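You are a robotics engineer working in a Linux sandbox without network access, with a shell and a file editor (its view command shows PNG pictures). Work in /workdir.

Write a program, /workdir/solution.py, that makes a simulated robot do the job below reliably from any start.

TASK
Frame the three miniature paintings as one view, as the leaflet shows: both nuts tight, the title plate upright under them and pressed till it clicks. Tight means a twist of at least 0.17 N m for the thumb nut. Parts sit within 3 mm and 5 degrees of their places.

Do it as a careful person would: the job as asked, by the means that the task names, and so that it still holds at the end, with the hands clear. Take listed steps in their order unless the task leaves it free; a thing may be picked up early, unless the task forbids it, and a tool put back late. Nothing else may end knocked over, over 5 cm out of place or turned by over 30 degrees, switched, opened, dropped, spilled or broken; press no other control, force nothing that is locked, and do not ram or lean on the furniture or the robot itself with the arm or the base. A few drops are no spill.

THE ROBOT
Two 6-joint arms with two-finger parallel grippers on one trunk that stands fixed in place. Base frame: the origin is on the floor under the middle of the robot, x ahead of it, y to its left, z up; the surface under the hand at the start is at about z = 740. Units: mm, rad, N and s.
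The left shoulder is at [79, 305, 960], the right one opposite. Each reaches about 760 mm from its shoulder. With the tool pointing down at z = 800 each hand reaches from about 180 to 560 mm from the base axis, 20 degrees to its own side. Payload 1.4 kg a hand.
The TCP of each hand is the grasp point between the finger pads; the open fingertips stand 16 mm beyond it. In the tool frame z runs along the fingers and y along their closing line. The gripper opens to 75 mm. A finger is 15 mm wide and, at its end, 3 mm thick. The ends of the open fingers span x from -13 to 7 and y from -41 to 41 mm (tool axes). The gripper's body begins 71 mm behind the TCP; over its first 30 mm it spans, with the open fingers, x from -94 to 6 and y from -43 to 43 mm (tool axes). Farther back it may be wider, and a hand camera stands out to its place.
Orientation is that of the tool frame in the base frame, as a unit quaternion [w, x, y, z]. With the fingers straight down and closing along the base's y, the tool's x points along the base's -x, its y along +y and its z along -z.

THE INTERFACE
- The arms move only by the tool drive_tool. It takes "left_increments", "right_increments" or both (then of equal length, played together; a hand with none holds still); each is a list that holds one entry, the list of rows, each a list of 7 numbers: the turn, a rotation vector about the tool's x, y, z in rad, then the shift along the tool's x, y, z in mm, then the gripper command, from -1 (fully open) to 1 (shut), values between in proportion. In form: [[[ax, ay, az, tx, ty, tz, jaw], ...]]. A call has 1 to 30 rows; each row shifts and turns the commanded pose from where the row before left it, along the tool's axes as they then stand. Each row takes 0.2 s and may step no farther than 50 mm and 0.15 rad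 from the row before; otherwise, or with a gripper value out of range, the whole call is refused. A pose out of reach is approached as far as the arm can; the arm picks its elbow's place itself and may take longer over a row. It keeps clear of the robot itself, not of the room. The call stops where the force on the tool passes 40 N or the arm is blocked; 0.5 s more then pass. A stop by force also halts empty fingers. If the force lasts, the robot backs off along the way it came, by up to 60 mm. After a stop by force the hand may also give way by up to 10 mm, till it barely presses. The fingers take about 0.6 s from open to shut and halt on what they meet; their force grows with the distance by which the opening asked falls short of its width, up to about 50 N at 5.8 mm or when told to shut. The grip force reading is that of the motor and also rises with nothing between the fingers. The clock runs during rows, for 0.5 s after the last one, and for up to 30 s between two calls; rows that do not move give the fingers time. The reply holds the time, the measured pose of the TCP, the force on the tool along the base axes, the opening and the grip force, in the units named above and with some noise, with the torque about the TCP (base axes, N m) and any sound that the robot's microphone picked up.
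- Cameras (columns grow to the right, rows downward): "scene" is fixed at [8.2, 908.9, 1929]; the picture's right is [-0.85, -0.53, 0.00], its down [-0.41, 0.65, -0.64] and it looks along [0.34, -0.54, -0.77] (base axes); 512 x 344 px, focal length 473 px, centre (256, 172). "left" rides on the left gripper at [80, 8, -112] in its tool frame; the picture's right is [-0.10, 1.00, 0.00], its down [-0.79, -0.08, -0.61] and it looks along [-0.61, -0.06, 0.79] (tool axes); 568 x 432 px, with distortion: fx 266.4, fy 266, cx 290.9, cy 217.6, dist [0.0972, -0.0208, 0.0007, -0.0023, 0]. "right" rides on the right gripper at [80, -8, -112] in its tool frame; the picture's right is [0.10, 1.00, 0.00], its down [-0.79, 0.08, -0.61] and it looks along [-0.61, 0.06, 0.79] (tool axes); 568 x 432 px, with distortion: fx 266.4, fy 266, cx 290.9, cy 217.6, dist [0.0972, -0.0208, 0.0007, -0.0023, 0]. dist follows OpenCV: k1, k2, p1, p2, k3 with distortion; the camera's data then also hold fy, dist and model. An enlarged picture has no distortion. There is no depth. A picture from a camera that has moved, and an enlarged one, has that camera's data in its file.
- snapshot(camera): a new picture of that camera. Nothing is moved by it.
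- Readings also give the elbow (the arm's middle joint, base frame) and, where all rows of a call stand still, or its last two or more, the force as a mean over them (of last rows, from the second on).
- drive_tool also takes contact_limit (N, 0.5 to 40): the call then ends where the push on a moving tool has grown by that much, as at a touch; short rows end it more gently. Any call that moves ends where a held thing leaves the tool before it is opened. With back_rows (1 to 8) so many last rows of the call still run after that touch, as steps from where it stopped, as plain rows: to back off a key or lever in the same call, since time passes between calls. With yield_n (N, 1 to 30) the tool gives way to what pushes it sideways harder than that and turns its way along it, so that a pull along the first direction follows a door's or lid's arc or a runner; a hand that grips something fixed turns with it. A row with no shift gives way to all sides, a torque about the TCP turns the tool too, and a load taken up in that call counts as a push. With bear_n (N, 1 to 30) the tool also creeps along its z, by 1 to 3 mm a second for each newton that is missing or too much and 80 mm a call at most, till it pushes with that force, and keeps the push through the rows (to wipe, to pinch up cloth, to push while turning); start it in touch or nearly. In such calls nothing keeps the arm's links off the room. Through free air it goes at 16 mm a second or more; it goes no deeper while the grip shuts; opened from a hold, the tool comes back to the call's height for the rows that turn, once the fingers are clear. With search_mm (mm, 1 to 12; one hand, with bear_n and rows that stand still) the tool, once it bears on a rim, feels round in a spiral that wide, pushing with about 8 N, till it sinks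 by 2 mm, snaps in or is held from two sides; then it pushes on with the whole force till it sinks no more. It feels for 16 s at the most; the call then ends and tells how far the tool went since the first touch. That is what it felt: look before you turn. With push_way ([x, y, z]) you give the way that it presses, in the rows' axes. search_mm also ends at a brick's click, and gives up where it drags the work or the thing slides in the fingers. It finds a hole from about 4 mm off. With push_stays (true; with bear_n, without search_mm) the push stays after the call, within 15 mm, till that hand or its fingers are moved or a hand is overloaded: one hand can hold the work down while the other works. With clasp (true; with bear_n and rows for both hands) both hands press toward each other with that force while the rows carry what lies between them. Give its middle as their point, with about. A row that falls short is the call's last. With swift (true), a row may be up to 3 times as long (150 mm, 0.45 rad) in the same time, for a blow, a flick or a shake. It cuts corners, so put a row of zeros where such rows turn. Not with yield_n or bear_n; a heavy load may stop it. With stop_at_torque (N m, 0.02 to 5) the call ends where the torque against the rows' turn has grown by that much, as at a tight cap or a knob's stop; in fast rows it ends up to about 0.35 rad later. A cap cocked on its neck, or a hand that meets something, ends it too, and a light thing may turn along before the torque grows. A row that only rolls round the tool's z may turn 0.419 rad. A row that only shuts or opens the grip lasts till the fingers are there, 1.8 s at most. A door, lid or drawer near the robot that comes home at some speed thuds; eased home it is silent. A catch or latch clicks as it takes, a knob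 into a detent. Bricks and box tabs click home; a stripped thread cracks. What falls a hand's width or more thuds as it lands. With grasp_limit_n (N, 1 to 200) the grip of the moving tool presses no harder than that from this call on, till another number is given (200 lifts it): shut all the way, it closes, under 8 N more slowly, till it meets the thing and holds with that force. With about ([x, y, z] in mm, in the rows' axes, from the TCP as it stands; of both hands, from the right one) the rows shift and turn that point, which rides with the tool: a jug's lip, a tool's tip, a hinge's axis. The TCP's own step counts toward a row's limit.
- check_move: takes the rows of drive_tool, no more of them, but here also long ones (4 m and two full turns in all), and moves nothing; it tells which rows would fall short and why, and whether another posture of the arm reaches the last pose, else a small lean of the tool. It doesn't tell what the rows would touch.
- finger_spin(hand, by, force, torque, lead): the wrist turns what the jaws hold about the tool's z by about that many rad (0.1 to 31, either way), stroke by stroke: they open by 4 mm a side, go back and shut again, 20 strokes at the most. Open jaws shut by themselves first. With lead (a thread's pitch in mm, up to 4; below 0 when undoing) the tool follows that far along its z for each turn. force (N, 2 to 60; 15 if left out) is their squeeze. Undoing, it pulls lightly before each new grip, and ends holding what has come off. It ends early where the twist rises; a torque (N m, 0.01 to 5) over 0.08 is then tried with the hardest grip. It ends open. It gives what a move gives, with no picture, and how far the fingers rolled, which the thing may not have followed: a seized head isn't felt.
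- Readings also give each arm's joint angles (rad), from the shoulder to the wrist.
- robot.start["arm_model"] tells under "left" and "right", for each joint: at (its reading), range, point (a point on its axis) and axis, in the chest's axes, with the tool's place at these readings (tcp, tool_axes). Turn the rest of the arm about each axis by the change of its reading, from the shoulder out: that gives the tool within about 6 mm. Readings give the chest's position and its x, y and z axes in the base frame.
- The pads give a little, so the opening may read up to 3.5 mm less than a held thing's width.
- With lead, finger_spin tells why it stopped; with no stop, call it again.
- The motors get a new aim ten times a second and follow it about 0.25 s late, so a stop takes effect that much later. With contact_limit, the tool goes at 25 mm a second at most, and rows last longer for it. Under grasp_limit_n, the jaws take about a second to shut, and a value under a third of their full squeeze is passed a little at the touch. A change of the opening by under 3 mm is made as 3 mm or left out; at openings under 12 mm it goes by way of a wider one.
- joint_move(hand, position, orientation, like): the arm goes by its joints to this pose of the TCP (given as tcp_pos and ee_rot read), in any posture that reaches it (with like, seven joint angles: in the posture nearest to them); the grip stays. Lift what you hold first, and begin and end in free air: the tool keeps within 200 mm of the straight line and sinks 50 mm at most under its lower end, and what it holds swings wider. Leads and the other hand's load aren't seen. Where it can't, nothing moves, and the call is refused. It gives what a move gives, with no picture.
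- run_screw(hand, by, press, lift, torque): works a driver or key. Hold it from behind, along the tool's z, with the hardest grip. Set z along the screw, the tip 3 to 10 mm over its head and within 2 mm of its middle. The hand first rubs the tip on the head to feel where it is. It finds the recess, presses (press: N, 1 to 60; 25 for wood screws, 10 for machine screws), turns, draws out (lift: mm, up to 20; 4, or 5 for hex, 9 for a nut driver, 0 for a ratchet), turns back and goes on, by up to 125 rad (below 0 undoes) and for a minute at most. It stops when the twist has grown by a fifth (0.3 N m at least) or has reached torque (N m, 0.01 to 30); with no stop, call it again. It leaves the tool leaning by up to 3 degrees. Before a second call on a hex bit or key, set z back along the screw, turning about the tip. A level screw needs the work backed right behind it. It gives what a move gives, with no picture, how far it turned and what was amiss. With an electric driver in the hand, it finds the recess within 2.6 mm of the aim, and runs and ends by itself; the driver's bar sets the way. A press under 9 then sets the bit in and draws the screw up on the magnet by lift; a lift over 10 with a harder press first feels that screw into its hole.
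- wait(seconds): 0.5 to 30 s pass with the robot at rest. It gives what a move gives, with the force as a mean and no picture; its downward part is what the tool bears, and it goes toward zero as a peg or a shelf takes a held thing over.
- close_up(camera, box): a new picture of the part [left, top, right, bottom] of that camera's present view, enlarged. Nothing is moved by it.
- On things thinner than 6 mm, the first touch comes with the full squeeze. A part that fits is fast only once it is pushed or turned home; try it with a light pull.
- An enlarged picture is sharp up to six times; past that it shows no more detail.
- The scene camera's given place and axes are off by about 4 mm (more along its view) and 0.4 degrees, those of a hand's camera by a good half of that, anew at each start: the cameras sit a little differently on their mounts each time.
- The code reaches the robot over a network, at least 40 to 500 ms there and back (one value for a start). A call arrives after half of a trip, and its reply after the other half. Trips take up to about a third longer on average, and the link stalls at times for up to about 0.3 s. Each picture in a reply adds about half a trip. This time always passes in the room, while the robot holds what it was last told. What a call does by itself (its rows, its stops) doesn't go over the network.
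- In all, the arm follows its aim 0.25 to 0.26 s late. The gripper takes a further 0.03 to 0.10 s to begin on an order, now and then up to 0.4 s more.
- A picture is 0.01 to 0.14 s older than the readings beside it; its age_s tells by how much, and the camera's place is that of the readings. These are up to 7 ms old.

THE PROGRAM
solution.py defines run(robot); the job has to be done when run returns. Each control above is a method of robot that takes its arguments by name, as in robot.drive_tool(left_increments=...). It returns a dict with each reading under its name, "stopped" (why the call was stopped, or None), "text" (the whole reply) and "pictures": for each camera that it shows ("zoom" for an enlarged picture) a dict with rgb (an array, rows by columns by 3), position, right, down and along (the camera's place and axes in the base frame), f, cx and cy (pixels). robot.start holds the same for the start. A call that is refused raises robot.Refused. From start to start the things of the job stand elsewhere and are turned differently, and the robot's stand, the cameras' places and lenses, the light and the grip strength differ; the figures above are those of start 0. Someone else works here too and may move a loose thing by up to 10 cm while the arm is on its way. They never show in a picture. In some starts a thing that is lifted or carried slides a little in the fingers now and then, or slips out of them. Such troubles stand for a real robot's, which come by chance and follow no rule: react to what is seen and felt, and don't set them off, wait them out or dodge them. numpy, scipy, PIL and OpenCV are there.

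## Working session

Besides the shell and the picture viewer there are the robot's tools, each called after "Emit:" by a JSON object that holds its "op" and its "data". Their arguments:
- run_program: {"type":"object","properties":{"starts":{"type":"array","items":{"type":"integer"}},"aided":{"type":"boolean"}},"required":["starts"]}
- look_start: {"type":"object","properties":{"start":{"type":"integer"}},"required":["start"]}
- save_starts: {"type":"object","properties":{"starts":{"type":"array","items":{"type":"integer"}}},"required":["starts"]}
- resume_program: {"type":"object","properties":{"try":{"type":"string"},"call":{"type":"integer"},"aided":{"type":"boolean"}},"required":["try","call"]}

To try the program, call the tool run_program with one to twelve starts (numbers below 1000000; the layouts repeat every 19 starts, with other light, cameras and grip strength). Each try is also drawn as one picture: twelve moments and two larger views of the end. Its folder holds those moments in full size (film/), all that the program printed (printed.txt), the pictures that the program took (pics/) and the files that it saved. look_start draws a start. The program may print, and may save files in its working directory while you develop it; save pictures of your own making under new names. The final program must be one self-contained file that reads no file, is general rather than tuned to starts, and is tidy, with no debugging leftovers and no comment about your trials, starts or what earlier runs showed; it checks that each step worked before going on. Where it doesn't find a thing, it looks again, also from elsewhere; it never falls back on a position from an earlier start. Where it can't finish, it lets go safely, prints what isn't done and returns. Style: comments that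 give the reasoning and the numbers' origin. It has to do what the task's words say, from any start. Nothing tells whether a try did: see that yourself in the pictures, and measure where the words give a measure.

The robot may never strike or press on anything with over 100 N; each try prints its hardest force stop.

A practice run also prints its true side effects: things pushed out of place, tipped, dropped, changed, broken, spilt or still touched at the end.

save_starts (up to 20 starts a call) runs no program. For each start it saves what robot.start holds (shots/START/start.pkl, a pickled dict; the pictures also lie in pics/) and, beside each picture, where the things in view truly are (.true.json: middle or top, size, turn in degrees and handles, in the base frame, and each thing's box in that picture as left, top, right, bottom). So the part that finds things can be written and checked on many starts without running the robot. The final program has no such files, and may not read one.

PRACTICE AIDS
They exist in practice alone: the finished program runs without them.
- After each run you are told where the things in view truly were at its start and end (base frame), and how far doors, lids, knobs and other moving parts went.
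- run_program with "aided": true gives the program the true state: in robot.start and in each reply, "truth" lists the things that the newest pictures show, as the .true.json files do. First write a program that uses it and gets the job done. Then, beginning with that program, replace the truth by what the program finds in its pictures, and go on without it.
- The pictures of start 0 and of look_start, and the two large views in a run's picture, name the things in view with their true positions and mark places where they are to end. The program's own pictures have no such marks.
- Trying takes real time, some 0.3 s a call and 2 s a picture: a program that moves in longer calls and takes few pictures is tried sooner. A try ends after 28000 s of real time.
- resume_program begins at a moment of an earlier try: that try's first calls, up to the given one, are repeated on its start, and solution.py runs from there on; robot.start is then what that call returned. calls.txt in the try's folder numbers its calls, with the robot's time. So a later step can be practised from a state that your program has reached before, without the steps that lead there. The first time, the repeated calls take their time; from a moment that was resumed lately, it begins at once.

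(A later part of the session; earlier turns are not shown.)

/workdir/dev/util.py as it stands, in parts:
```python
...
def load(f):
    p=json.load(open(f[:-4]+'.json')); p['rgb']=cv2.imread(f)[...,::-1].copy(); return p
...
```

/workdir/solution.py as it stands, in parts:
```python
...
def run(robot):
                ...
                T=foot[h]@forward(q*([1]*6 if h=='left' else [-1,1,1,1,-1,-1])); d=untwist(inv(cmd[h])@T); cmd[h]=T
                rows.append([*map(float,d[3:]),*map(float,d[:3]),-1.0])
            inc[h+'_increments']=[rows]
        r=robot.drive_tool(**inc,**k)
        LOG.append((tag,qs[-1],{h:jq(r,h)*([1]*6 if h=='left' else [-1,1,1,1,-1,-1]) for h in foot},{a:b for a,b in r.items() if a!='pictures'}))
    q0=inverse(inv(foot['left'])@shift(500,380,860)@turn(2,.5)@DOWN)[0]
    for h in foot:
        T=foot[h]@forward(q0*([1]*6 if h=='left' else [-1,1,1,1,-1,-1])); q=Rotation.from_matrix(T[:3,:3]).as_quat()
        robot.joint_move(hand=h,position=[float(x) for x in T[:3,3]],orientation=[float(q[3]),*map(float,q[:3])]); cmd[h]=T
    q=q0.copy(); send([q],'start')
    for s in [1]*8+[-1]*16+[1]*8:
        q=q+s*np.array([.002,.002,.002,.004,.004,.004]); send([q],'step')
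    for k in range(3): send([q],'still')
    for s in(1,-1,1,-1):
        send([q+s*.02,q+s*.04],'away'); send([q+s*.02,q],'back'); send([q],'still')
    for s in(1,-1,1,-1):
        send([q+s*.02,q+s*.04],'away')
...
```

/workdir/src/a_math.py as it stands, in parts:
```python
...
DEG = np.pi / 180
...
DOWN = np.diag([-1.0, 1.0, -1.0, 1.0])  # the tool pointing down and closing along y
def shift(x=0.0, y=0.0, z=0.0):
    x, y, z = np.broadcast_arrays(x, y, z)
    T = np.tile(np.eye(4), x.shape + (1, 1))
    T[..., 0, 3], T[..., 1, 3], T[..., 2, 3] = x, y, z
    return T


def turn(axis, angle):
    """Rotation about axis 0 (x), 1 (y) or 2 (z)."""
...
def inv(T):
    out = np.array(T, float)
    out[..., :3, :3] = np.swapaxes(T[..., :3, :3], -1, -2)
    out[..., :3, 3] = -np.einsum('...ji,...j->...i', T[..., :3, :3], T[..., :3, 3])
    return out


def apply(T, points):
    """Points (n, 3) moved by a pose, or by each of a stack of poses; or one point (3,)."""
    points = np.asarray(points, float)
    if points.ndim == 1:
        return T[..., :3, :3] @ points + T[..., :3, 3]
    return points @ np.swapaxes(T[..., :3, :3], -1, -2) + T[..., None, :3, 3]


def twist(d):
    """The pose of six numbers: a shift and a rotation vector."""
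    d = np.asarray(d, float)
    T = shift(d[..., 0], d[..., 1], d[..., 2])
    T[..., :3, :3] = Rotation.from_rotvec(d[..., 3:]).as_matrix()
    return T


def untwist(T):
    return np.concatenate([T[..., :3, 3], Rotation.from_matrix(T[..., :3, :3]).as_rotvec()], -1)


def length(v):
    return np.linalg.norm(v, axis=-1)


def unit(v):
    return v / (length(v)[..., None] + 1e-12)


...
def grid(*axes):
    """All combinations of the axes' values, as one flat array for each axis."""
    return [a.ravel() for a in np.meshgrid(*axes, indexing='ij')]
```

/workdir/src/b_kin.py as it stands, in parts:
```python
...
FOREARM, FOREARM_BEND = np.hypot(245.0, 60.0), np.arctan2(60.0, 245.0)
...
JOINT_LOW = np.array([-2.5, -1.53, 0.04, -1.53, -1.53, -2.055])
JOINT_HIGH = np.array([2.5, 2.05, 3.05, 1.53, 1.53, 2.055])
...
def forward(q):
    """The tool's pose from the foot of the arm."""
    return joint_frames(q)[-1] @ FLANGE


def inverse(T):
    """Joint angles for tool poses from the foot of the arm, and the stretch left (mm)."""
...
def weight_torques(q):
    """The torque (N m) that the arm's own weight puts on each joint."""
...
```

```bash
cd /workdir; cat > src/c_vision.py <<'E'
# ---------------------------------------------------------------------------------------------
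# Seeing. A thing is a union of convex solids. Its pose is found by laying the edges that it
# should show over the picture and sliding them onto the colour steps that are there.

# Typical colours in even light. Only the direction of a step between two of them is used, in
# log-chroma, which a camera's colour cast and exposure leave alone. None: colour not foreseeable.
PAINTS = dict(table=(112, 160, 135), wood=(228, 197, 145), card=(208, 205, 197), rail=(130, 80, 60),
              brass=(160, 130, 35), steel=(170, 175, 185), white=(235, 235, 235), yellow=(245, 210, 60),
              blue=(50, 110, 210), green=(50, 160, 65), hole=None, finger=None, unknown=None)
PAINT = {name: i for i, name in enumerate(PAINTS)}
CHROMA = unit(np.array([[1, -1, 0], [0.5, 0.5, -1]])).T


def log_colour(rgb):
    return np.log(np.asarray(rgb, np.float32) + 20)  # the offset keeps the grain of dark pixels small


TINT = np.array([log_colour(c) @ CHROMA if c else (np.nan, np.nan) for c in PAINTS.values()])


class Solid:
    """The convex hull of some points. Each edge is kept with the normals of its two faces."""

    def __init__(self, points, paint, edges=True):
        points = np.array(points, float)
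        hull = ConvexHull(points)
        self.paint = PAINT[paint]
        self.points = points[hull.vertices]
        self.planes = hull.equations[np.unique(hull.equations.round(4) + 0.0, axis=0, return_index=True)[1]]
        self.middle = (points.min(0) + points.max(0)) / 2
        self.radius = length(points - self.middle).max()
        found = []
        for i, (corners, beside) in enumerate(zip(hull.simplices, hull.neighbors)):
            for k in range(3):
                a, b = hull.equations[i, :3], hull.equations[beside[k], :3]
                if edges and beside[k] > i and a @ b < 0.9999:
                    found.append([points[corners[k - 1]], points[corners[k - 2]], a, b])
        self.edges = np.array(found).reshape(-1, 4, 3)


def box(x, y, size, low, high, paint, bevel=0.0, edges=True):
    levels = (low, 0), (high - bevel, 0), (high, bevel)
    return Solid([(x + i * (size[0] / 2 - b), y + j * (size[1] / 2 - b), z)
                  for z, b in levels for i in (-1, 1) for j in (-1, 1)], paint, edges)


def peg(x, y, width, low, high, paint, bevel=(0.0, 0.0), sides=16):
    levels = (low, 0), (high - bevel[1], 0), (high, bevel[0])
    grow = 2 / (1 + np.cos(np.pi / sides))  # the polygon's mean radius is then the circle's
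    return Solid([(x + grow * (width / 2 - b) * np.cos(a), y + grow * (width / 2 - b) * np.sin(a), z)
                  for z, b in levels for a in np.arange(sides) * 2 * np.pi / sides], paint)


class Shape:
    def __init__(self, solids):
        self.solids = solids
        self.edges = np.concatenate([s.edges for s in solids])
        points = np.concatenate([s.points for s in solids])
        self.low, self.high = points.min(0), points.max(0)
        self.corners = np.array(list(itertools.product(*zip(self.low, self.high))))


def cast(rays, bodies):
    """Distance, paint, normal and body number of what unit rays from the origin hit first."""
    n = len(rays)
    distance, paint = np.full(n, 1e6), np.full(n, PAINT['unknown'])
    normal, body = np.zeros((n, 3)), np.full(n, -1)
    for number, (shape, T) in enumerate(bodies):
        origin, ways = inv(T)[:3, 3], rays @ T[:3, :3]
        for solid in shape.solids:
            to = solid.middle - origin
            i = np.flatnonzero(to @ to - (ways @ to) ** 2 < solid.radius ** 2)
            if not len(i):
                continue
            rate = ways[i] @ solid.planes[:, :3].T + 1e-12
            t = -(solid.planes[:, :3] @ origin + solid.planes[:, 3]) / rate
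            entries = np.where(rate < 0, t, -1e9)
            face, entry = entries.argmax(1), entries.max(1)
            hit = (entry < np.where(rate > 0, t, 1e9).min(1)) & (entry > 0) & (entry < distance[i])
            i = i[hit]
            distance[i], paint[i], body[i] = entry[hit], solid.paint, number
            normal[i] = solid.planes[face[hit], :3] @ T[:3, :3].T
    return distance, paint, normal, body


class View:
    """A picture, the pose of its camera, and a mask of what the gripper hides."""

    def __init__(self, picture):
        self.picture = picture
        rgb = np.asarray(picture['rgb'])
        self.height, self.width = rgb.shape[:2]
        self.f = picture['f']
        self.image = cv2.GaussianBlur(rgb.astype(np.float32), (0, 0), 0.7)
        self.free = np.ones(rgb.shape[:2], np.float32)
        u, _, v = np.linalg.svd(np.array([picture[k] for k in ('right', 'down', 'along')], float).T)
        self.pose = shift(*picture['position'])
        self.pose[:3, :3] = u @ v

    def pixels(self, points):
        """Where points given in the camera's frame lie in the picture."""
        p, z = self.picture, np.maximum(points[..., 2], 1.0)
        x, y = points[..., 0] / z, points[..., 1] / z
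        if p.get('dist') is not None:
            k1, k2, p1, p2, k3 = p['dist']
            r = np.minimum(x * x + y * y, 2.5)  # the lens model folds back beyond the picture's corners
            g = 1 + r * (k1 + r * (k2 + r * k3))
            x, y = x * g + 2 * p1 * x * y + p2 * (r + 2 * x * x), y * g + p1 * (r + 2 * y * y) + 2 * p2 * x * y
        return np.stack([p['cx'] + p['f'] * x, p['cy'] + p.get('fy', p['f']) * y], -1) - 0.5

    def project(self, points):
        return self.pixels(apply(inv(self.pose), points))

    def sample(self, uv, image=None):
        """Values at a table (rows, columns, 2) of pixel places; 0 outside the picture."""
        uv = np.clip(uv, -9, 9999).astype(np.float32)
        return cv2.remap(self.image if image is None else image, uv[..., 0], uv[..., 1], cv2.INTER_LINEAR)

    def shows(self, uv):
        if not uv.size:
            return np.zeros(uv.shape[:-1], bool)
        return self.sample(np.atleast_3d(uv.T).T if uv.ndim < 3 else uv, self.free).reshape(uv.shape[:-1]) > 0.99

    def hide(self, hulls, margin):
        """Masks convex hulls given in the camera's frame, with a margin in pixels."""
        mask = np.zeros(self.free.shape, np.uint8)
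        for points in hulls:
            points = (points[:, None] + points).reshape(-1, 3) / 2  # midpoints follow the lens's bend
            uv = np.clip(self.pixels(points[points[:, 2] > 15]), -9000, 9000)
            if len(uv):
                cv2.fillConvexPoly(mask, cv2.convexHull(uv.astype(np.int32)), 1)
        self.free[cv2.distanceTransform(1 - mask, cv2.DIST_L2, 3) <= margin] = 0


class Outline:
    """Points, some `gap` pixels apart, on the edges that a shape shows among other bodies."""

    def __init__(self, view, shape, T, others, gap):
        bodies = [(s, inv(view.pose) @ M) for s, M in [(shape, T), *others]]
        M = bodies[0][1]
        a, b = apply(M, shape.edges[:, 0]), apply(M, shape.edges[:, 1])
        n1, n2 = shape.edges[:, 2] @ M[:3, :3].T, shape.edges[:, 3] @ M[:3, :3].T
        seen1, seen2 = (a * n1).sum(1) < 0, (a * n2).sum(1) < 0
        keep = (seen1 ^ seen2) | (seen1 & seen2 & ((n1 * n2).sum(1) < 0.5))  # silhouettes and sharp creases
        a, b = a[keep], b[keep]
        nearest = np.maximum(np.minimum(a[:, 2], b[:, 2]), 90)
        counts = np.clip(np.ceil(2 * length(b - a) * view.f / nearest / gap), 1, 600).astype(int)
        edge = np.repeat(np.arange(len(a)), counts)
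        step = (b - a)[edge] / counts[edge, None]
        X = a[edge] + step * (np.arange(len(edge)) - (np.cumsum(counts) - counts)[edge] + 0.5)[:, None]
        uv, along = view.pixels(X), view.pixels(X + step / 2) - view.pixels(X - step / 2)
        run = np.cumsum(np.minimum(length(along) / gap * np.where(counts[edge] > 2, 1, 1.5), 1))
        keep = (np.diff(np.floor(run), prepend=0) > 0) & (X[:, 2] > 20)
        keep[keep] = view.shows(uv[keep])
        X, uv, along, step = X[keep], uv[keep], unit(along[keep]), step[keep]
        across = np.stack([-along[:, 1], along[:, 0]], 1)

        # Two rays, just either side of each point, tell if it is in sight and what meets there.
        ray, far, spread = unit(X), length(X), 1.2 / view.f
        side = unit(np.cross(ray, step))
        side *= spread * np.sign(((view.pixels(X + side) - uv) * across).sum(1))[:, None]
        (da, db), (pa, pb), (na, nb), (ba, bb) = (
            np.split(v, 2) for v in cast(unit(np.concatenate([ray + side, ray - side])), bodies))
        slack = 6 * spread * far + 0.3
        own = ((ba == 0) & (abs(da - far) < slack)) | ((bb == 0) & (abs(db - far) < slack))
        marked = (pa != pb) | ((na * nb).sum(1) < 0.6) | (abs(da - db) > 2 * slack + 2)
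        keep = own & marked & (np.minimum(da, db) > far - slack)
        tint = np.nan_to_num(TINT[pa] - TINT[pb])[keep]
        self.view, self.gap = view, gap
        self.points, self.uv, self.across = apply(inv(M), X[keep]), uv[keep], across[keep]
        self.tint = unit(tint) * (length(tint) > 0.12)[:, None]
        self.weight = np.where(pa == pb, 0.4, 1.0)[keep]  # mere shading is the weaker witness

    def response(self, a, b, which=slice(None)):
        """How much the step from colours b to colours a (points, tries, 3) is the one foreseen."""
        step = log_colour(a) - log_colour(b)
        light, colour = abs(step.mean(-1)), step @ CHROMA.astype(np.float32)
        tint = self.tint[which, None]
        along = (colour * tint).sum(-1)
        # A step in brightness alone, as at a shadow's edge, counts little where a colour step is due.
        return np.where(tint.any(-1), np.maximum(along + np.minimum(0.35 * light, 0.03 + abs(along)), 0),
                        0.6 * np.hypot(light, length(colour)))

    def steps(self, reach):
        """Offsets and strengths (0..1) of the five best colour steps across each point."""
        offsets = np.arange(-reach - 1, reach + 2.0)
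        line = self.uv[:, None] + offsets[:, None] * self.across[:, None]
        aside = self.across[:, None, ::-1] * [1, -1] * self.gap / 3
        colours = sum(self.view.sample(line + k * aside) for k in (-1, 0, 1)) / 3
        free = self.view.shows(line)
        r = self.response(colours[:, 2:], colours[:, :-2]) * (free[:, 2:] & free[:, :-2])
        before, here, after = r[:, :-2], r[:, 1:-1], r[:, 2:]
        strength = np.where((here >= before) & (here > after), here, 0)
        strength = np.maximum(strength - 0.7 * np.median(r, axis=1, keepdims=True), 0)  # less the grain
        place = offsets[2:-2] + 0.5 * (before - after) / np.minimum(before - 2 * here + after, -1e-9)
        best = np.argsort(-strength, 1)[:, :5]
        place, s = np.take_along_axis(place, best, 1), np.take_along_axis(strength, best, 1)
        return place, s * s / (s * s + 0.05 ** 2) * np.sqrt(np.minimum(s / 0.3, 1))

    def jacobian(self, T, pivot):
        """Pixels that each point moves across its edge for a twist of the pivot frame."""
        small = np.array([1e-2] * 3 + [1e-4] * 3)
        moved = inv(self.view.pose) @ pivot @ twist(np.vstack([np.zeros(6), np.diag(small)])) @ inv(pivot) @ T
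        uv = self.view.pixels(apply(moved, self.points))
        return ((uv[1:] - uv[0]) * self.across).sum(-1).T / small


class Fit:
    """pose; score, the share of the foreseen edges that are there; support, their number;
    info, the information that they give on a twist of the pivot frame."""

    def __init__(self, pose, score=0.0, support=0.0, info=None, outlines=(), hits=None):
        self.pose, self.score, self.support, self.info = pose, score, support, info
        self.outlines, self.hits = outlines, hits


def refine(views, shape, T, spread, others=(), pivot=None, start=None, reaches=(12, 6, 3), gap=6):
    """The pose near T that fits best. spread: how far it may be off along the pivot's six axes."""
    pivot = T if pivot is None else pivot
    prior = np.diag(np.asarray(spread, float) ** -2)
    pose = T if start is None else start
    for reach in reaches:
        outlines = [o for o in (Outline(v, shape, pose, others, gap) for v in views) if len(o.uv)]
        if not outlines:
            return Fit(pose)
        so_far = untwist(inv(pivot) @ pose @ inv(T) @ pivot)
        frame = pivot @ twist(so_far)
        J = np.concatenate([o.jacobian(pose, frame) for o in outlines])
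        weight = np.concatenate([o.weight for o in outlines])
        place, strength = (np.concatenate(v) for v in zip(*[o.steps(reach + 3) for o in outlines]))
        d = np.zeros(6)
        # Each point is drawn to the steps near it; "near" narrows as the fit settles.
        for near in np.geomspace(reach / 2, max(reach / 6, 0.6), 6):
            off = place - (J @ d)[:, None]
            pull = strength * np.exp(-0.5 * (off / near) ** 2)
            total = pull.sum(1)
            weighted = J.T * (weight * total / (total + 0.08) / (2 * near) ** 2)
            info = weighted @ J
            d += np.linalg.solve(info + prior, weighted @ ((pull * off).sum(1) / (total + 1e-9)) - prior @ (so_far + d))
        pose = frame @ twist(d) @ inv(frame) @ pose
    hits = (strength * np.exp(-0.5 * (place - (J @ d)[:, None]) ** 2)).max(1)
    return Fit(pose, weight @ hits / weight.sum(), weight @ hits, info, outlines, hits)


def search(view, shape, T, offsets, others=(), pivot=None, keep=3, blur=2.0):
    """The few best, and clearly different, of the poses T moved by twists of the pivot."""
    pivot = T if pivot is None else pivot
    outline = Outline(view, shape, T, others, 10)
    if len(outline.uv) < 5:
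        return []
    some = np.linspace(0, len(outline.uv) - 1, min(140, len(outline.uv))).astype(int)
    image = cv2.GaussianBlur(view.image, (0, 0), 0.7 * blur)
    poses = pivot @ twist(offsets) @ inv(pivot) @ T
    across, scores, marks = outline.across[some, None] * blur, [], []
    for batch in np.array_split(poses, len(poses) // 2000 + 1):
        uv = view.pixels(apply(inv(view.pose) @ batch, outline.points[some])).swapaxes(0, 1)
        a, b = uv + across, uv - across
        r = outline.response(view.sample(a, image), view.sample(b, image), some) * (view.shows(a) & view.shows(b))
        scores.append(outline.weight[some] @ (r / (r + 0.1)))
        marks.append(uv[::len(uv) // 8 + 1])
    scores, marks, best = np.concatenate(scores), np.concatenate(marks, 1), []
    while len(best) < keep and scores.max() > 0:
        k = scores.argmax()
        best.append(poses[k])
        scores[length(marks - marks[:, k:k + 1]).mean(0) < 3 * blur] = 0
    return best


def planar(reach, step, angles=(0.0,)):
    """Twists that cover a square of the xy plane, each with the given turns about z."""
    side = np.arange(-reach, reach + 1e-6, step)
    x, y, angle = grid(side, side, angles)
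    return np.stack([x, y, 0 * x, 0 * x, 0 * x, angle], -1)
E
cat > src/d_shapes.py <<'E'
# ---------------------------------------------------------------------------------------------
# The things, as measured in close pictures. Each has its origin in the middle of its underside.

TABLE_TOP = 740.0
TABLE = (Shape([box(0, 0, (5000, 5000), -30, 0, 'table', edges=False)]), shift(z=TABLE_TOP))

# The board's x runs from the left painting to the right one, its y from the title to the sky.
BOARD_TOP = 14.0
STUD_X, STUD_TOP, DOWEL_Y, DOWEL_TOP = 140.0, 47.3, 54.0, 37.0
BLOCK_X, BLOCK_TOP = 76.0, 22.3


def board_shape():
    solids = [box(0, 0, (341.7, 169.9), 0, 5.7, 'wood', 0.5), box(0, 0, (302, 130), 5.7, BOARD_TOP, 'card')]
    solids += [box(k * BLOCK_X, 0, (49.2, 29.2), BOARD_TOP, BLOCK_TOP, 'wood', 1.5) for k in (-1, 0, 1)]
    for i in (-1, 1):
        solids.append(peg(i * STUD_X, 0, 5.4, BOARD_TOP, STUD_TOP, 'brass', (1, 2)))
        for j in (-1, 1):
            solids += [peg(i * STUD_X, j * DOWEL_Y, 7.6, BOARD_TOP, DOWEL_TOP, 'wood', (1.1, 2.5)),
                       box(i * 159.3, j * 58.2, (15.6, 46), 5.7, 12.3, 'wood', 0.5),
                       box(i * 136.3, j * 73.3, (30, 15.6), 5.7, 12.3, 'wood', 0.5),
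                       peg(i * 159, j * 73, 6, 12.3, 12.8, 'steel')]
    return Shape(solids)


BOARD = board_shape()

# A finger's sections from its tip back, in the tool's frame: z, x from, x to, thickness.
FINGER = [(16, -8, 6, 3), (-6, -33, 7, 6.5), (-45, -80, 7, 21), (-64, -92, 7, 26)]


def finger_hulls(opening):
    return [np.array([(x, side * (opening / 2 + y), z) for z, back, front, thick in FINGER[k:k + 2]
                      for x in (back, front) for y in (0, thick)])
            for side in (-1, 1) for k in range(len(FINGER) - 1)]


GRIPPER_BODY = np.array(list(itertools.product((-94, 7), (-66, 66), (-59, -112))), float)
E
cat > src/e_arm.py <<'E'
# ---------------------------------------------------------------------------------------------
# An arm, with a model of how its readings differ from the truth. The world frame is the base
# frame, held fast by the board once that has been found.

OFFSETS, SAG, FOOT, MOUNT = slice(0, 6), slice(6, 12), slice(12, 18), slice(18, 24)
# Expected size of the errors. The joints' zero points are off, most at the wrist; joints sag
# (rad per N m); the foot's place is free, as the board defines the frame; the camera sits off.
ERROR_MEAN = np.r_[np.zeros(6), np.array([0, 0.03, 0.03, 0.3, 0.55, 0]) * DEG, np.zeros(12)]
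ERROR_SPREAD = np.r_[np.array([0.3, 0.8, 0.8, 3, 3, 3]) * DEG, np.array([1e-3, 0.06, 0.06, 0.25, 0.3, 1e-3]) * DEG,
                     50, 50, 25, 0.3 * DEG, 0.9 * DEG, 5 * DEG, 2.4, 2.4, 2.4, [0.25 * DEG] * 3]
UNEXPLAINED = np.diag([0.5] * 3 + [0.12 * DEG] * 3) ** 2  # what such a model leaves over, at the tool


class Arm:
    def __init__(self, robot, name):
        self.robot, self.name = robot, name
        start = robot.start
        model = start['arm_model'][name]
        chest = np.array(start['chest position']).round()
        self.foot = shift(*(chest + np.r_[model['point'][0][:2], model['point'][1][2]]))
        self.outward = np.sign(self.foot[1, 3])
        self.take(start)
        self.aim = self.foot @ forward(self.q)  # the commanded pose, from which the rows count
        self.jaw = 75.0
        self.mount = inv(self.aim) @ View(start['pictures'][name]).pose
        self.errors = ERROR_MEAN.copy()
        self.prior_mean, self.prior_info = ERROR_MEAN.copy(), np.diag(ERROR_SPREAD ** -2)
        self.sightings = []
        self.lens = View(start['pictures'][name])
        self.parked = False

    # ----- readings and the error model

    def take(self, reply):
        a, s = reply[self.name + '_joint angles'], -self.outward
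        self.q = np.array([s * a[0], a[1], a[3], a[4], s * (np.pi / 2 - a[5]), -s * a[6]])
        self.opening = reply[self.name + '_opening']
        self.reply = reply

    def tool_at(self, q, errors=None):
        e = self.errors if errors is None else errors
        return self.foot @ twist(e[FOOT]) @ forward(q + e[OFFSETS] + e[SAG] * weight_torques(q))

    def camera_in_tool(self, errors=None):
        return twist((self.errors if errors is None else errors)[MOUNT]) @ self.mount

    @property
    def pose(self):
        return self.tool_at(self.q)

    @property
    def base(self):
        return self.foot @ twist(self.errors[FOOT])

    def joints(self, T):
        """The readings at which the tool is truly at T, or as near as the joints allow."""
        true = inverse(inv(self.base) @ T)[0]
        q = true - self.errors[OFFSETS] - self.errors[SAG] * weight_torques(true)
        q[..., 2] = np.maximum(q[..., 2], FOREARM_BEND + 0.03)  # a straight elbow is singular
        return np.clip(q, JOINT_LOW, JOINT_HIGH)

    def room(self, T):
        """How far poses are from the arm's limits: mm of stretch, a degree of a joint counting as 2."""
        q, stretch = inverse(inv(self.base) @ T)
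        margin = np.minimum(*[np.minimum(v - JOINT_LOW, JOINT_HIGH - v) for v in (q, q - self.errors[OFFSETS])])
        return np.minimum(stretch, 2 * margin.min(-1) / DEG)

    def learn(self, view, fit, true_pose, pivot):
        """Takes in that the thing of this fit truly lies at true_pose, and refits the model."""
        tool = true_pose @ inv(fit.pose) @ pivot
        info = np.linalg.inv(np.linalg.inv(fit.info + 1e-4 * np.eye(6)) + UNEXPLAINED)
        self.sightings.append((view.q, tool @ inv(pivot) @ view.pose, inv(view.pose) @ pivot, np.linalg.cholesky(info)))
        q, cameras, pivots, roots = (np.array(v) for v in zip(*self.sightings))

        def misfit(e):
            off = untwist(inv(cameras @ pivots) @ self.tool_at(q, e) @ self.camera_in_tool(e) @ pivots)
            return np.einsum('nij,ni->nj', roots, off)

        for turn_number in range(4):
            r = misfit(self.errors)
            J = np.stack([misfit(self.errors + d) - r for d in np.diag(ERROR_SPREAD * 1e-4)], -1) / (ERROR_SPREAD * 1e-4)
            # From the second round on, a sighting that disagrees with the rest counts for little.
            trust = 1 / (1 + (turn_number > 0) * (r * r).sum(1) / 30)
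            self.errors = self.errors - np.linalg.solve(
                np.einsum('n,nia,nib->ab', trust, J, J) + self.prior_info,
                np.einsum('n,nia,ni->a', trust, J, r) + self.prior_info @ (self.errors - self.prior_mean))
        self.misfit = length(misfit(self.errors))

    # ----- pictures

    def place(self, view):
        view.pose = self.tool_at(view.q) @ self.camera_in_tool()
        return view

    def view(self, picture, masked=True):
        view = View(picture)
        self.q = view.q = inverse(inv(self.foot) @ view.pose @ inv(self.mount))[0]
        view.arm, view.opening = self, self.opening
        if masked:
            to_camera = inv(self.camera_in_tool())
            view.hide([apply(to_camera, h) for h in finger_hulls(self.opening) + [GRIPPER_BODY]], 2 + view.f / 90)
        note_view(view)  #dev
        return self.place(view)

    def snapshot(self):
        return self.view(self.robot.snapshot(camera=self.name)['pictures'][self.name])

    def close_up(self, points, most=4.0, masked=True):
        """An enlarged picture of the part of the view that holds these points."""
        size = np.array([self.lens.width, self.lens.height], float)
        uv = np.clip(self.lens.pixels(apply(inv(self.pose @ self.camera_in_tool()), points)), 0, size)
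        half = size / 2 * np.clip(((np.ptp(uv, axis=0) + 24) / size).max(), 1 / most, 0.8)
        middle = np.clip((uv.min(0) + uv.max(0)) / 2, half, size - half)
        reply = self.robot.close_up(camera=self.name, box=np.r_[middle - half, middle + half].tolist())
        return self.view(reply['pictures']['zoom'], masked)

    # ----- motion

    def send(self, aims, jaws=None, **options):
        """Drives through commanded poses, one to a row. Returns why it stopped early, or None."""
        jaws = np.full(len(aims), self.jaw) if jaws is None else jaws
        self.parked = False
        for i in range(0, len(aims), 30):
            part = aims[i:i + 30]
            steps = untwist(inv(np.concatenate([[self.aim], part[:-1]])) @ part)
            rows = np.c_[steps[:, 3:], steps[:, :3], 1 - np.clip(jaws[i:i + 30], 0, 75) / 37.5]
            self.take(self.robot.drive_tool(**{self.name + '_increments': [rows.tolist()]}, **options))
            self.aim, self.jaw = part[-1], jaws[i:i + 30][-1]
            note_call(self, rows, options)  #dev
            if self.reply['stopped']:
                self.aim = self.foot @ forward(self.q)
                return self.reply['stopped']
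        return None

    def follow(self, path, speed=40.0, jaw=None, rest=0, **options):
        """Drives through a list of joint readings, `speed` mm a row at most, easing in and out."""
        path = np.vstack([inverse(inv(self.foot) @ self.aim)[0], path])
        path = np.vstack([np.linspace(a, b, int(abs(b - a).max() / 0.03) + 1, endpoint=False)
                          for a, b in zip(path, path[1:])] + [path[-1]])
        poses = forward(path)
        steps = untwist(inv(poses[:-1]) @ poses[1:])
        # 350 mm to the radian keeps a row's turn under the limit of 0.15 rad at any speed used.
        way = np.r_[0, np.cumsum(np.maximum(length(steps[:, :3]), 350 * length(steps[:, 3:])) + 1e-9)]
        count = int(way[-1] / speed + 0.999) + 2 * (way[-1] > speed)
        pace = np.minimum(np.minimum(np.arange(count) + 1, count - np.arange(count)), 3) if count else np.ones(1)
        marks = np.r_[np.cumsum(pace) / pace.sum() * way[-1], [way[-1]] * rest]
        aims = self.foot @ forward(np.stack([np.interp(marks, way, v) for v in path.T], -1))
        return self.send(aims, None if jaw is None else np.full(len(aims), float(jaw)), **options)
E
cat > build.py <<'E'
#!/usr/bin/env python
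"""build.py [final | EXPERIMENT]: joins src/*.py into solution.py; dev lines (#dev) are dropped in the final build."""
import glob,sys,re
mode=sys.argv[1] if len(sys.argv)>1 else 'dev'
text='\n\n'.join(open(f).read() for f in sorted(glob.glob('/workdir/src/*.py')))
if mode=='final': text=''.join(l for l in text.splitlines(True) if not l.rstrip().endswith('#dev'))
else:
    text+='\n\n'+open('/workdir/dev/hooks.py').read()
    if mode not in('dev','lib'): text+='\n\n'+open(f'/workdir/exp/{mode}.py').read()
open('/workdir/dev/lib.py' if mode=='lib' else '/workdir/solution.py','w').write(text)
compile(text,'solution.py','exec')
E
chmod +x build.py; mkdir -p exp; cat > dev/hooks.py <<'E'
# ---- development hooks
import pickle,time,os
np.set_printoptions(precision=2,suppress=True,linewidth=170)
DEV=dict(views=[],calls=[],t0=time.time(),n=0)
def say(*a):
    with open('log.txt','a') as f: print('%4.0f #%d'%(time.time()-DEV['t0'],DEV['n']),*a,file=f)
def note_view(v):
    v.number=DEV['n']; DEV['views'].append(dict(n=DEV['n'],hand=v.arm.name,q=v.q,opening=v.opening,picture=v.picture,errors=v.arm.errors.copy(),tag=DEV.get('tag')))
def note_call(arm,rows,options):
    DEV['calls'].append(dict(n=DEV['n'],hand=arm.name,rows=rows,options=options,aim=arm.aim,q=arm.q,reply={k:v for k,v in arm.reply.items() if k not in('pictures','truth')}))
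    if arm.reply['stopped']: say('STOP',arm.name,arm.reply['stopped'])
    snd=[l for l in arm.reply['text'].split('\n') if not l.startswith(('left','right','time','chest'))]
    if snd: say('TEXT',snd)
class Counted:
    def __init__(s,r): s._r=r; s.start=r.start; s.Refused=r.Refused; DEV['truth']=r.start.get('truth')
    def __getattr__(s,k):
        def f(**a):
            DEV['n']+=1; r=getattr(s._r,k)(**a)
            if r.get('truth'): DEV['truth']=r['truth']
            return r
        return f
def dev_save(robot,**extra):
    pickle.dump(dict(start=robot.start,views=DEV['views'],calls=DEV['calls'],**extra),open('log.pkl','wb'))
def draw(fit,scale=1):
    ims=[];k=0
    for o in fit.outlines:
        im=cv2.resize(np.asarray(o.view.picture['rgb'])[...,::-1].copy(),None,fx=scale,fy=scale,interpolation=cv2.INTER_CUBIC)
        uv=o.view.project(apply(fit.pose,o.points))
        for p in uv:
            h=fit.hits[k];k+=1
            cv2.circle(im,tuple(int(round(((x+.5)*scale-.5)*16)) for x in p),16,(255,0,255) if h>.25 else (0,0,255),-1,cv2.LINE_AA,4)
        ims.append(im)
    return ims
def show_fit(fit,tag):
    os.makedirs('fits',exist_ok=True)
    for i,im in enumerate(draw(fit)):
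        cv2.putText(im,'%s %.2f %d'%(tag,fit.score,fit.support),(4,424),0,.5,(0,255,255),1)
        cv2.imwrite('fits/%03d_%s%s.jpg'%(DEV['n'],tag.replace(' ','_'),i or ''),im)
def pp(T): return '[%.1f %.1f %.1f | %.1f %.1f %.1f]'%(*T[:3,3],*(Rotation.from_matrix(T[:3,:3]).as_euler('xyz')/DEG))
class FakeRobot:
    def __init__(s,start): s.start=start
def replay(run):
    L=pickle.load(open(f'/workdir/runs/{run}/log.pkl','rb')); return L,{h:Arm(FakeRobot(L['start']),h) for h in('left','right')}
def review(arms,rec,own=False,masked=True):
    a=arms[rec['hand']]; a.opening=rec['opening']
    if own: a.errors=rec['errors'].copy()
    v=a.view(rec['picture'],masked); DEV['views'].pop(); v.number=rec['n']; return v
E
cat > exp/survey.py <<'E'
def run(robot):
    robot=Counted(robot); arms=[Arm(robot,h) for h in('left','right')]; scene=[]
    def at(a,az,r,z,lean,roll=0,side=0):
        return a.foot@turn(2,az*DEG*a.outward)@shift(r,0,z-960)@turn(1,-lean*DEG)@turn(0,side*DEG)@turn(2,roll*DEG)@DOWN
    def park(a): a.follow([a.joints(at(a,55,240,980,-5))],48)
    try:
        for a in arms: park(a)
        scene.append(robot.snapshot(camera='scene')['pictures']['scene'])
        for a in arms:
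            DEV['tag']='survey'
            a.snapshot()
            for p in ((40,420,960,22),(8,420,960,22),(-25,420,960,22),(-55,400,960,15),(-50,250,980,-5),(0,250,980,-5)):
                a.follow([a.joints(at(a,*p))],48,rest=1); a.snapshot()
                if p[0]==0:
                    DEV['tag']='finger'; a.close_up(apply(a.pose,np.concatenate(finger_hulls(75)[::3])),masked=False)
            DEV['tag']='calib'
            b=np.array([505,-100])-a.foot[:2,3]; az=np.arctan2(b[1],b[0])/DEG*a.outward; r=length(b)
            for p in ((az-4*a.outward,min(r-20,490),880,12,-85),(az,min(r-20,500),870,25,0,15),(az+4*a.outward,min(r-20,490),880,12,85)):
                a.follow([a.joints(at(a,*p))],48,rest=1); a.snapshot()
            a.follow([a.joints(at(a,0,250,980,-5))],48); park(a)
    finally: dev_save(robot,scene=scene)
E
./build.py survey && ./build.py lib && python - <<'E'
import sys; sys.path.insert(0,'/workdir/dev')
from lib import *
st=pickle.load(open('shots/2/start.pkl','rb'))
class R(FakeRobot):
    Refused=Exception
    def drive_tool(s,**k):
        r=np.array(list(k.values())[0][0]); print(len(r),length(r[:,:3]).max(),length(r[:,3:6]).max()); return st
    def snapshot(s,camera): return st
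    def close_up(s,camera,box): print(box); return dict(pictures=dict(zoom=st['pictures'][camera]))
exec(open('exp/survey.py').read()); os.chdir('/tmp'); run(R(st))
a=Arm(R(st),'left'); print(a.mount,a.foot[:3,3],a.aim[:3,3],st['left_tcp_pos'])
E
```

```text
11 0.11653110876006934 43.23139422706164
10 0.12023160662176866 13.915292368024623
8 0.11033748730307012 40.48260783318878
8 0.11170107212763732 47.0628011094087
9 0.09599310885968834 40.450093928463296
8 0.10860975923333067 43.26290911068108
7 0.09111246402156102 38.710318379576265
10 0.1246663751424522 31.181213258875566
[187.42563047923323, 141.0351310050442, 394.14260948258897, 298.25649531745563]
20 0.13539761676363696 29.48728319377925
15 0.13490398108981128 5.231589131879006
15 0.1293194947978917 4.996861472633417
10 0.11570175291835104 44.208927424075725
9 0.13713301487089377 34.03167861306299
8 0.11033748730307012 40.48260783318878
8 0.11170107212763732 47.0628011094087
9 0.09599310885968834 40.450093928463296
8 0.10860975923333067 43.26290911068108
7 0.09111246402156102 38.710318379576265
10 0.1246663751424522 31.181213258875566
[188.46862324038023, 142.27137530115596, 395.19873007262834, 299.5027241594855]
12 0.13010514897759967 30.690451956909268
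15 0.13490272041282828 5.34034420379082
15 0.12930732606581188 5.1346335826406655
17 0.13304126864594826 24.10876087912501
9 0.13713301487089377 34.03167861306299
[[  -0.1    -0.79   -0.61   80.02]
 [   1.     -0.08   -0.06    7.75]
 [   0.     -0.61    0.79 -112.47]
 [   0.      0.      0.      1.  ]] [ 60. 300. 960.] [352.97 174.47 961.55] [352.8, 174.1, 961.8]
```

Emit:
{"op": "run_program", "data": {"starts": [19,20,21,22,23,24,25,26,27,28], "aided": true}}

```text
start 19: the program ran to its end; ended at 69 s after 47 calls; force stops 0; side effects: none; picture: runs/011_start19/film.png
truly, at the start (base frame, mm): miniature painting middle [445.0, 426.0, 748.0], turned -34.0 degrees; miniature painting middle [363.0, -283.0, 748.0], turned 96.0 degrees; miniature painting middle [550.0, 333.0, 748.0], turned 69.0 degrees; marked long frame rail middle [751.0, -395.0, 750.0], turned 118.0 degrees; long frame rail middle [709.0, 356.0, 750.0], turned 92.0 degrees; short frame rail middle [418.0, 218.0, 750.0], turned -27.0 degrees; short frame rail middle [534.0, -269.0, 750.0], turned -13.0 degrees; thumb nut middle [583.0, 247.0, 747.0], turned 166.0 degrees; thumb nut middle [449.0, 526.0, 747.0], turned -96.0 degrees; title plate middle [570.0, -381.0, 755.0], turned -92.0 degrees; plate rest middle [570.0, -381.0, 748.0], turned -92.0 degrees
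truly, at the end (base frame, mm): miniature painting middle [445.0, 426.0, 748.0], turned -34.0 degrees; miniature painting middle [363.0, -283.0, 748.0], turned 96.0 degrees; miniature painting middle [550.0, 333.0, 748.0], turned 69.0 degrees; marked long frame rail middle [751.0, -395.0, 750.0], turned 118.0 degrees; long frame rail middle [709.0, 356.0, 750.0], turned 92.0 degrees; short frame rail middle [418.0, 218.0, 750.0], turned -27.0 degrees; short frame rail middle [534.0, -269.0, 750.0], turned -13.0 degrees; thumb nut middle [583.0, 247.0, 747.0], turned 166.0 degrees; thumb nut middle [449.0, 526.0, 747.0], turned -96.0 degrees; title plate middle [570.0, -381.0, 755.0], turned -92.0 degrees

start 20: the program ran to its end; ended at 73 s after 47 calls; force stops 0; side effects: none; picture: runs/011_start20/film.png
truly, at the start (base frame, mm): miniature painting middle [496.0, 177.0, 748.0], turned 128.0 degrees; miniature painting middle [329.0, -387.0, 748.0], turned -122.0 degrees; miniature painting middle [286.0, 35.0, 748.0], turned 93.0 degrees; marked long frame rail middle [636.0, -600.0, 750.0], turned 165.0 degrees; long frame rail middle [581.0, 272.0, 750.0], turned 92.0 degrees; short frame rail middle [784.0, 187.0, 750.0], turned 116.0 degrees; short frame rail middle [702.0, -459.0, 750.0], turned -129.0 degrees; thumb nut middle [462.0, 382.0, 747.0], turned -116.0 degrees; thumb nut middle [563.0, 66.0, 747.0], turned -12.0 degrees; title plate middle [511.0, -467.0, 755.0], turned -85.0 degrees; backing board middle [480.0, -150.0, 767.0], turned -90.0 degrees; plate rest middle [511.0, -467.0, 748.0], turned -85.0 degrees
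truly, at the end (base frame, mm): miniature painting middle [496.0, 177.0, 748.0], turned 128.0 degrees; miniature painting middle [329.0, -387.0, 748.0], turned -122.0 degrees; miniature painting middle [286.0, 35.0, 748.0], turned 93.0 degrees; marked long frame rail middle [636.0, -600.0, 750.0], turned 165.0 degrees; long frame rail middle [581.0, 272.0, 750.0], turned 92.0 degrees; short frame rail middle [784.0, 187.0, 750.0], turned 116.0 degrees; short frame rail middle [702.0, -459.0, 750.0], turned -129.0 degrees; thumb nut middle [462.0, 382.0, 747.0], turned -116.0 degrees; thumb nut middle [563.0, 66.0, 747.0], turned -12.0 degrees; title plate middle [511.0, -467.0, 755.0], turned -85.0 degrees; plate rest middle [511.0, -467.0, 748.0], turned -85.0 degrees

start 21: the program ran to its end; ended at 84 s after 47 calls; force stops 0; side effects: none; picture: runs/011_start21/film.png
truly, at the start (base frame, mm): miniature painting middle [481.0, 230.0, 748.0], turned 11.0 degrees; miniature painting middle [700.0, -247.0, 748.0], turned 114.0 degrees; miniature painting middle [320.0, 52.0, 748.0], turned -130.0 degrees; marked long frame rail middle [762.0, -480.0, 750.0], turned -93.0 degrees; long frame rail middle [734.0, 266.0, 750.0], turned -42.0 degrees; short frame rail middle [560.0, 195.0, 750.0], turned -100.0 degrees; short frame rail middle [446.0, -357.0, 750.0], turned 2.0 degrees; thumb nut middle [583.0, 369.0, 747.0], turned -173.0 degrees; thumb nut middle [576.0, 322.0, 747.0], turned 32.0 degrees; title plate middle [355.0, -464.0, 755.0], turned -67.0 degrees; plate rest middle [355.0, -464.0, 748.0], turned -67.0 degrees
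truly, at the end (base frame, mm): miniature painting middle [481.0, 230.0, 748.0], turned 11.0 degrees; miniature painting middle [700.0, -247.0, 748.0], turned 114.0 degrees; miniature painting middle [320.0, 52.0, 748.0], turned -130.0 degrees; marked long frame rail middle [762.0, -480.0, 750.0], turned -93.0 degrees; long frame rail middle [734.0, 266.0, 750.0], turned -42.0 degrees; short frame rail middle [560.0, 195.0, 750.0], turned -100.0 degrees; short frame rail middle [446.0, -357.0, 750.0], turned 2.0 degrees; thumb nut middle [583.0, 369.0, 747.0], turned -173.0 degrees; thumb nut middle [576.0, 322.0, 747.0], turned 32.0 degrees; title plate middle [355.0, -464.0, 755.0], turned -67.0 degrees; plate rest middle [355.0, -464.0, 748.0], turned -67.0 degrees

start 22: the program ran to its end; ended at 88 s after 47 calls; force stops 0; side effects: none; picture: runs/011_start22/film.png
truly, at the start (base frame, mm): miniature painting middle [316.0, 83.0, 748.0], turned -46.0 degrees; miniature painting middle [261.0, -303.0, 748.0], turned 16.0 degrees; miniature painting middle [349.0, -44.0, 748.0], turned -142.0 degrees; marked long frame rail middle [705.0, -630.0, 750.0], turned -94.0 degrees; long frame rail middle [599.0, 240.0, 750.0], turned 81.0 degrees; short frame rail middle [760.0, 166.0, 750.0], turned -95.0 degrees; short frame rail middle [471.0, -496.0, 750.0], turned 155.0 degrees; thumb nut middle [480.0, 75.0, 747.0], turned 138.0 degrees; thumb nut middle [497.0, 147.0, 747.0], turned 106.0 degrees; title plate middle [348.0, -496.0, 755.0], turned -57.0 degrees; backing board middle [480.0, -200.0, 767.0], turned -90.0 degrees; plate rest middle [348.0, -496.0, 748.0], turned -57.0 degrees
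truly, at the end (base frame, mm): miniature painting middle [316.0, 83.0, 748.0], turned -46.0 degrees; miniature painting middle [261.0, -303.0, 748.0], turned 16.0 degrees; miniature painting middle [349.0, -44.0, 748.0], turned -142.0 degrees; marked long frame rail middle [705.0, -630.0, 750.0], turned -94.0 degrees; long frame rail middle [599.0, 240.0, 750.0], turned 81.0 degrees; short frame rail middle [760.0, 166.0, 750.0], turned -95.0 degrees; short frame rail middle [471.0, -496.0, 750.0], turned 155.0 degrees; thumb nut middle [480.0, 75.0, 747.0], turned 138.0 degrees; thumb nut middle [497.0, 147.0, 747.0], turned 106.0 degrees; title plate middle [348.0, -496.0, 755.0], turned -57.0 degrees; plate rest middle [348.0, -496.0, 748.0], turned -57.0 degrees

start 23: the program ran to its end; ended at 68 s after 47 calls; force stops 0; side effects: none; picture: runs/011_start23/film.png
truly, at the start (base frame, mm): miniature painting middle [557.0, 217.0, 748.0], turned -175.0 degrees; miniature painting middle [400.0, -404.0, 748.0], turned -108.0 degrees; miniature painting middle [486.0, 53.0, 748.0], turned -2.0 degrees; marked long frame rail middle [756.0, -561.0, 750.0], turned -106.0 degrees; long frame rail middle [461.0, 297.0, 750.0], turned -174.0 degrees; short frame rail middle [310.0, 208.0, 750.0], turned 33.0 degrees; short frame rail middle [275.0, -400.0, 750.0], turned 52.0 degrees; thumb nut middle [584.0, 86.0, 747.0], turned 3.0 degrees; thumb nut middle [472.0, -5.0, 747.0], turned -85.0 degrees; title plate middle [513.0, -594.0, 755.0], turned -63.0 degrees; backing board middle [530.0, -200.0, 767.0], turned -90.0 degrees
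truly, at the end (base frame, mm): miniature painting middle [557.0, 217.0, 748.0], turned -175.0 degrees; miniature painting middle [400.0, -404.0, 748.0], turned -108.0 degrees; miniature painting middle [486.0, 53.0, 748.0], turned -2.0 degrees; marked long frame rail middle [756.0, -561.0, 750.0], turned -106.0 degrees; long frame rail middle [461.0, 297.0, 750.0], turned -174.0 degrees; short frame rail middle [310.0, 208.0, 750.0], turned 33.0 degrees; short frame rail middle [275.0, -400.0, 750.0], turned 52.0 degrees; thumb nut middle [584.0, 86.0, 747.0], turned 3.0 degrees; thumb nut middle [472.0, -5.0, 747.0], turned -85.0 degrees; title plate middle [513.0, -594.0, 755.0], turned -63.0 degrees; plate rest middle [513.0, -594.0, 748.0], turned -63.0 degrees

start 24: the program ran to its end; ended at 82 s after 47 calls; force stops 0; side effects: none; picture: runs/011_start24/film.png
truly, at the start (base frame, mm): miniature painting middle [426.0, 232.0, 748.0], turned 179.0 degrees; miniature painting middle [400.0, -374.0, 748.0], turned -107.0 degrees; miniature painting middle [359.0, 361.0, 748.0], turned -173.0 degrees; marked long frame rail middle [765.0, -482.0, 750.0], turned -32.0 degrees; long frame rail middle [721.0, 393.0, 750.0], turned 176.0 degrees; short frame rail middle [521.0, 164.0, 750.0], turned -175.0 degrees; short frame rail middle [439.0, -289.0, 750.0], turned -10.0 degrees; thumb nut middle [750.0, 340.0, 747.0], turned 74.0 degrees; thumb nut middle [540.0, 329.0, 747.0], turned -103.0 degrees; title plate middle [507.0, -393.0, 755.0], turned -97.0 degrees; plate rest middle [507.0, -393.0, 748.0], turned -97.0 degrees; backing board middle [530.0, -100.0, 767.0], turned -90.0 degrees
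truly, at the end (base frame, mm): miniature painting middle [426.0, 232.0, 748.0], turned 179.0 degrees; miniature painting middle [400.0, -374.0, 748.0], turned -107.0 degrees; miniature painting middle [359.0, 361.0, 748.0], turned -173.0 degrees; marked long frame rail middle [765.0, -482.0, 750.0], turned -32.0 degrees; long frame rail middle [721.0, 393.0, 750.0], turned 176.0 degrees; short frame rail middle [521.0, 164.0, 750.0], turned -175.0 degrees; short frame rail middle [439.0, -289.0, 750.0], turned -10.0 degrees; thumb nut middle [750.0, 340.0, 747.0], turned 74.0 degrees; thumb nut middle [540.0, 329.0, 747.0], turned -103.0 degrees; title plate middle [507.0, -393.0, 755.0], turned -97.0 degrees; plate rest middle [507.0, -393.0, 748.0], turned -97.0 degrees

start 25: the program ran to its end; ended at 74 s after 47 calls; force stops 0; side effects: none; picture: runs/011_start25/film.png
truly, at the start (base frame, mm): miniature painting middle [297.0, 70.0, 748.0], turned 145.0 degrees; miniature painting middle [250.0, -362.0, 748.0], turned 68.0 degrees; miniature painting middle [612.0, 150.0, 748.0], turned 4.0 degrees; marked long frame rail middle [528.0, -494.0, 750.0], turned 87.0 degrees; long frame rail middle [694.0, 397.0, 750.0], turned -99.0 degrees; short frame rail middle [577.0, 326.0, 750.0], turned -80.0 degrees; short frame rail middle [617.0, -408.0, 750.0], turned -108.0 degrees; thumb nut middle [299.0, 359.0, 747.0], turned -127.0 degrees; thumb nut middle [339.0, 239.0, 747.0], turned -166.0 degrees; title plate middle [469.0, -352.0, 755.0], turned -94.0 degrees; plate rest middle [469.0, -352.0, 748.0], turned -94.0 degrees; backing board middle [480.0, -50.0, 767.0], turned -90.0 degrees
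truly, at the end (base frame, mm): miniature painting middle [297.0, 70.0, 748.0], turned 145.0 degrees; miniature painting middle [250.0, -362.0, 748.0], turned 68.0 degrees; miniature painting middle [612.0, 150.0, 748.0], turned 4.0 degrees; marked long frame rail middle [528.0, -494.0, 750.0], turned 87.0 degrees; long frame rail middle [694.0, 397.0, 750.0], turned -99.0 degrees; short frame rail middle [577.0, 326.0, 750.0], turned -80.0 degrees; short frame rail middle [617.0, -408.0, 750.0], turned -108.0 degrees; thumb nut middle [339.0, 239.0, 747.0], turned -166.0 degrees; title plate middle [469.0, -352.0, 755.0], turned -94.0 degrees; plate rest middle [469.0, -352.0, 748.0], turned -94.0 degrees

start 26: the program ran to its end; ended at 71 s after 47 calls; force stops 0; side effects: none; picture: runs/011_start26/film.png
truly, at the start (base frame, mm): miniature painting middle [341.0, -60.0, 748.0], turned -127.0 degrees; miniature painting middle [337.0, -261.0, 748.0], turned -37.0 degrees; miniature painting middle [383.0, 50.0, 748.0], turned -148.0 degrees; marked long frame rail middle [598.0, -677.0, 750.0], turned -62.0 degrees; long frame rail middle [679.0, 174.0, 750.0], turned 64.0 degrees; short frame rail middle [322.0, 144.0, 750.0], turned -5.0 degrees; short frame rail middle [531.0, -462.0, 750.0], turned 5.0 degrees; thumb nut middle [627.0, -79.0, 747.0], turned 29.0 degrees; thumb nut middle [515.0, 102.0, 747.0], turned -77.0 degrees; title plate middle [312.0, -541.0, 755.0], turned -74.0 degrees; backing board middle [480.0, -200.0, 767.0], turned -90.0 degrees; plate rest middle [312.0, -541.0, 748.0], turned -74.0 degrees
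truly, at the end (base frame, mm): miniature painting middle [341.0, -60.0, 748.0], turned -127.0 degrees; miniature painting middle [337.0, -261.0, 748.0], turned -37.0 degrees; miniature painting middle [383.0, 50.0, 748.0], turned -148.0 degrees; marked long frame rail middle [598.0, -677.0, 750.0], turned -62.0 degrees; long frame rail middle [679.0, 174.0, 750.0], turned 64.0 degrees; short frame rail middle [322.0, 144.0, 750.0], turned -5.0 degrees; short frame rail middle [531.0, -462.0, 750.0], turned 5.0 degrees; thumb nut middle [627.0, -79.0, 747.0], turned 29.0 degrees; thumb nut middle [515.0, 102.0, 747.0], turned -77.0 degrees; title plate middle [312.0, -541.0, 755.0], turned -74.0 degrees; plate rest middle [312.0, -541.0, 748.0], turned -74.0 degrees

start 27: the program ran to its end; ended at 70 s after 47 calls; force stops 0; side effects: none; picture: runs/011_start27/film.png
truly, at the start (base frame, mm): miniature painting middle [348.0, -10.0, 748.0], turned 94.0 degrees; miniature painting middle [351.0, -269.0, 748.0], turned -65.0 degrees; miniature painting middle [498.0, 444.0, 748.0], turned -86.0 degrees; marked long frame rail middle [669.0, -456.0, 750.0], turned -95.0 degrees; long frame rail middle [635.0, 344.0, 750.0], turned 99.0 degrees; short frame rail middle [766.0, 260.0, 750.0], turned -107.0 degrees; short frame rail middle [566.0, -373.0, 750.0], turned -97.0 degrees; thumb nut middle [559.0, 236.0, 747.0], turned -118.0 degrees; thumb nut middle [407.0, 358.0, 747.0], turned 2.0 degrees; title plate middle [487.0, -431.0, 755.0], turned -68.0 degrees; backing board middle [530.0, -50.0, 767.0], turned -90.0 degrees
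truly, at the end (base frame, mm): miniature painting middle [348.0, -10.0, 748.0], turned 94.0 degrees; miniature painting middle [351.0, -269.0, 748.0], turned -65.0 degrees; miniature painting middle [498.0, 444.0, 748.0], turned -86.0 degrees; marked long frame rail middle [669.0, -456.0, 750.0], turned -95.0 degrees; long frame rail middle [635.0, 344.0, 750.0], turned 99.0 degrees; short frame rail middle [766.0, 260.0, 750.0], turned -107.0 degrees; short frame rail middle [566.0, -373.0, 750.0], turned -97.0 degrees; thumb nut middle [559.0, 236.0, 747.0], turned -118.0 degrees; thumb nut middle [407.0, 358.0, 747.0], turned 2.0 degrees; title plate middle [487.0, -431.0, 755.0], turned -68.0 degrees; plate rest middle [487.0, -431.0, 748.0], turned -68.0 degrees

start 28: the program ran to its end; ended at 71 s after 47 calls; force stops 0; side effects: none; picture: runs/011_start28/film.png
truly, at the start (base frame, mm): miniature painting middle [400.0, 322.0, 748.0], turned -42.0 degrees; miniature painting middle [455.0, -509.0, 748.0], turned 11.0 degrees; miniature painting middle [589.0, 366.0, 748.0], turned -114.0 degrees; marked long frame rail middle [680.0, -460.0, 750.0], turned -93.0 degrees; long frame rail middle [792.0, 241.0, 750.0], turned -147.0 degrees; short frame rail middle [355.0, -114.0, 750.0], turned -104.0 degrees; short frame rail middle [564.0, -380.0, 750.0], turned 78.0 degrees; thumb nut middle [530.0, 270.0, 747.0], turned -20.0 degrees; thumb nut middle [476.0, 151.0, 747.0], turned 4.0 degrees; title plate middle [467.0, -351.0, 755.0], turned -123.0 degrees; plate rest middle [467.0, -351.0, 748.0], turned -123.0 degrees; backing board middle [530.0, -100.0, 767.0], turned -90.0 degrees
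truly, at the end (base frame, mm): miniature painting middle [400.0, 322.0, 748.0], turned -42.0 degrees; miniature painting middle [455.0, -509.0, 748.0], turned 11.0 degrees; marked long frame rail middle [680.0, -460.0, 750.0], turned -93.0 degrees; long frame rail middle [792.0, 241.0, 750.0], turned -147.0 degrees; short frame rail middle [355.0, -114.0, 750.0], turned -104.0 degrees; short frame rail middle [564.0, -380.0, 750.0], turned 78.0 degrees; thumb nut middle [476.0, 151.0, 747.0], turned 4.0 degrees; title plate middle [467.0, -351.0, 755.0], turned -123.0 degrees; plate rest middle [467.0, -351.0, 748.0], turned -123.0 degrees
```

```bash
cd /workdir; ls runs | tail -12; cat runs/011_start19/log.txt | head
```

```text
009_start7
010_start2
011_start19
011_start20
011_start21
011_start22
011_start23
011_start24
011_start25
011_start26
011_start27
011_start28cat: runs/011_start19/log.txt: No such file or directory
```

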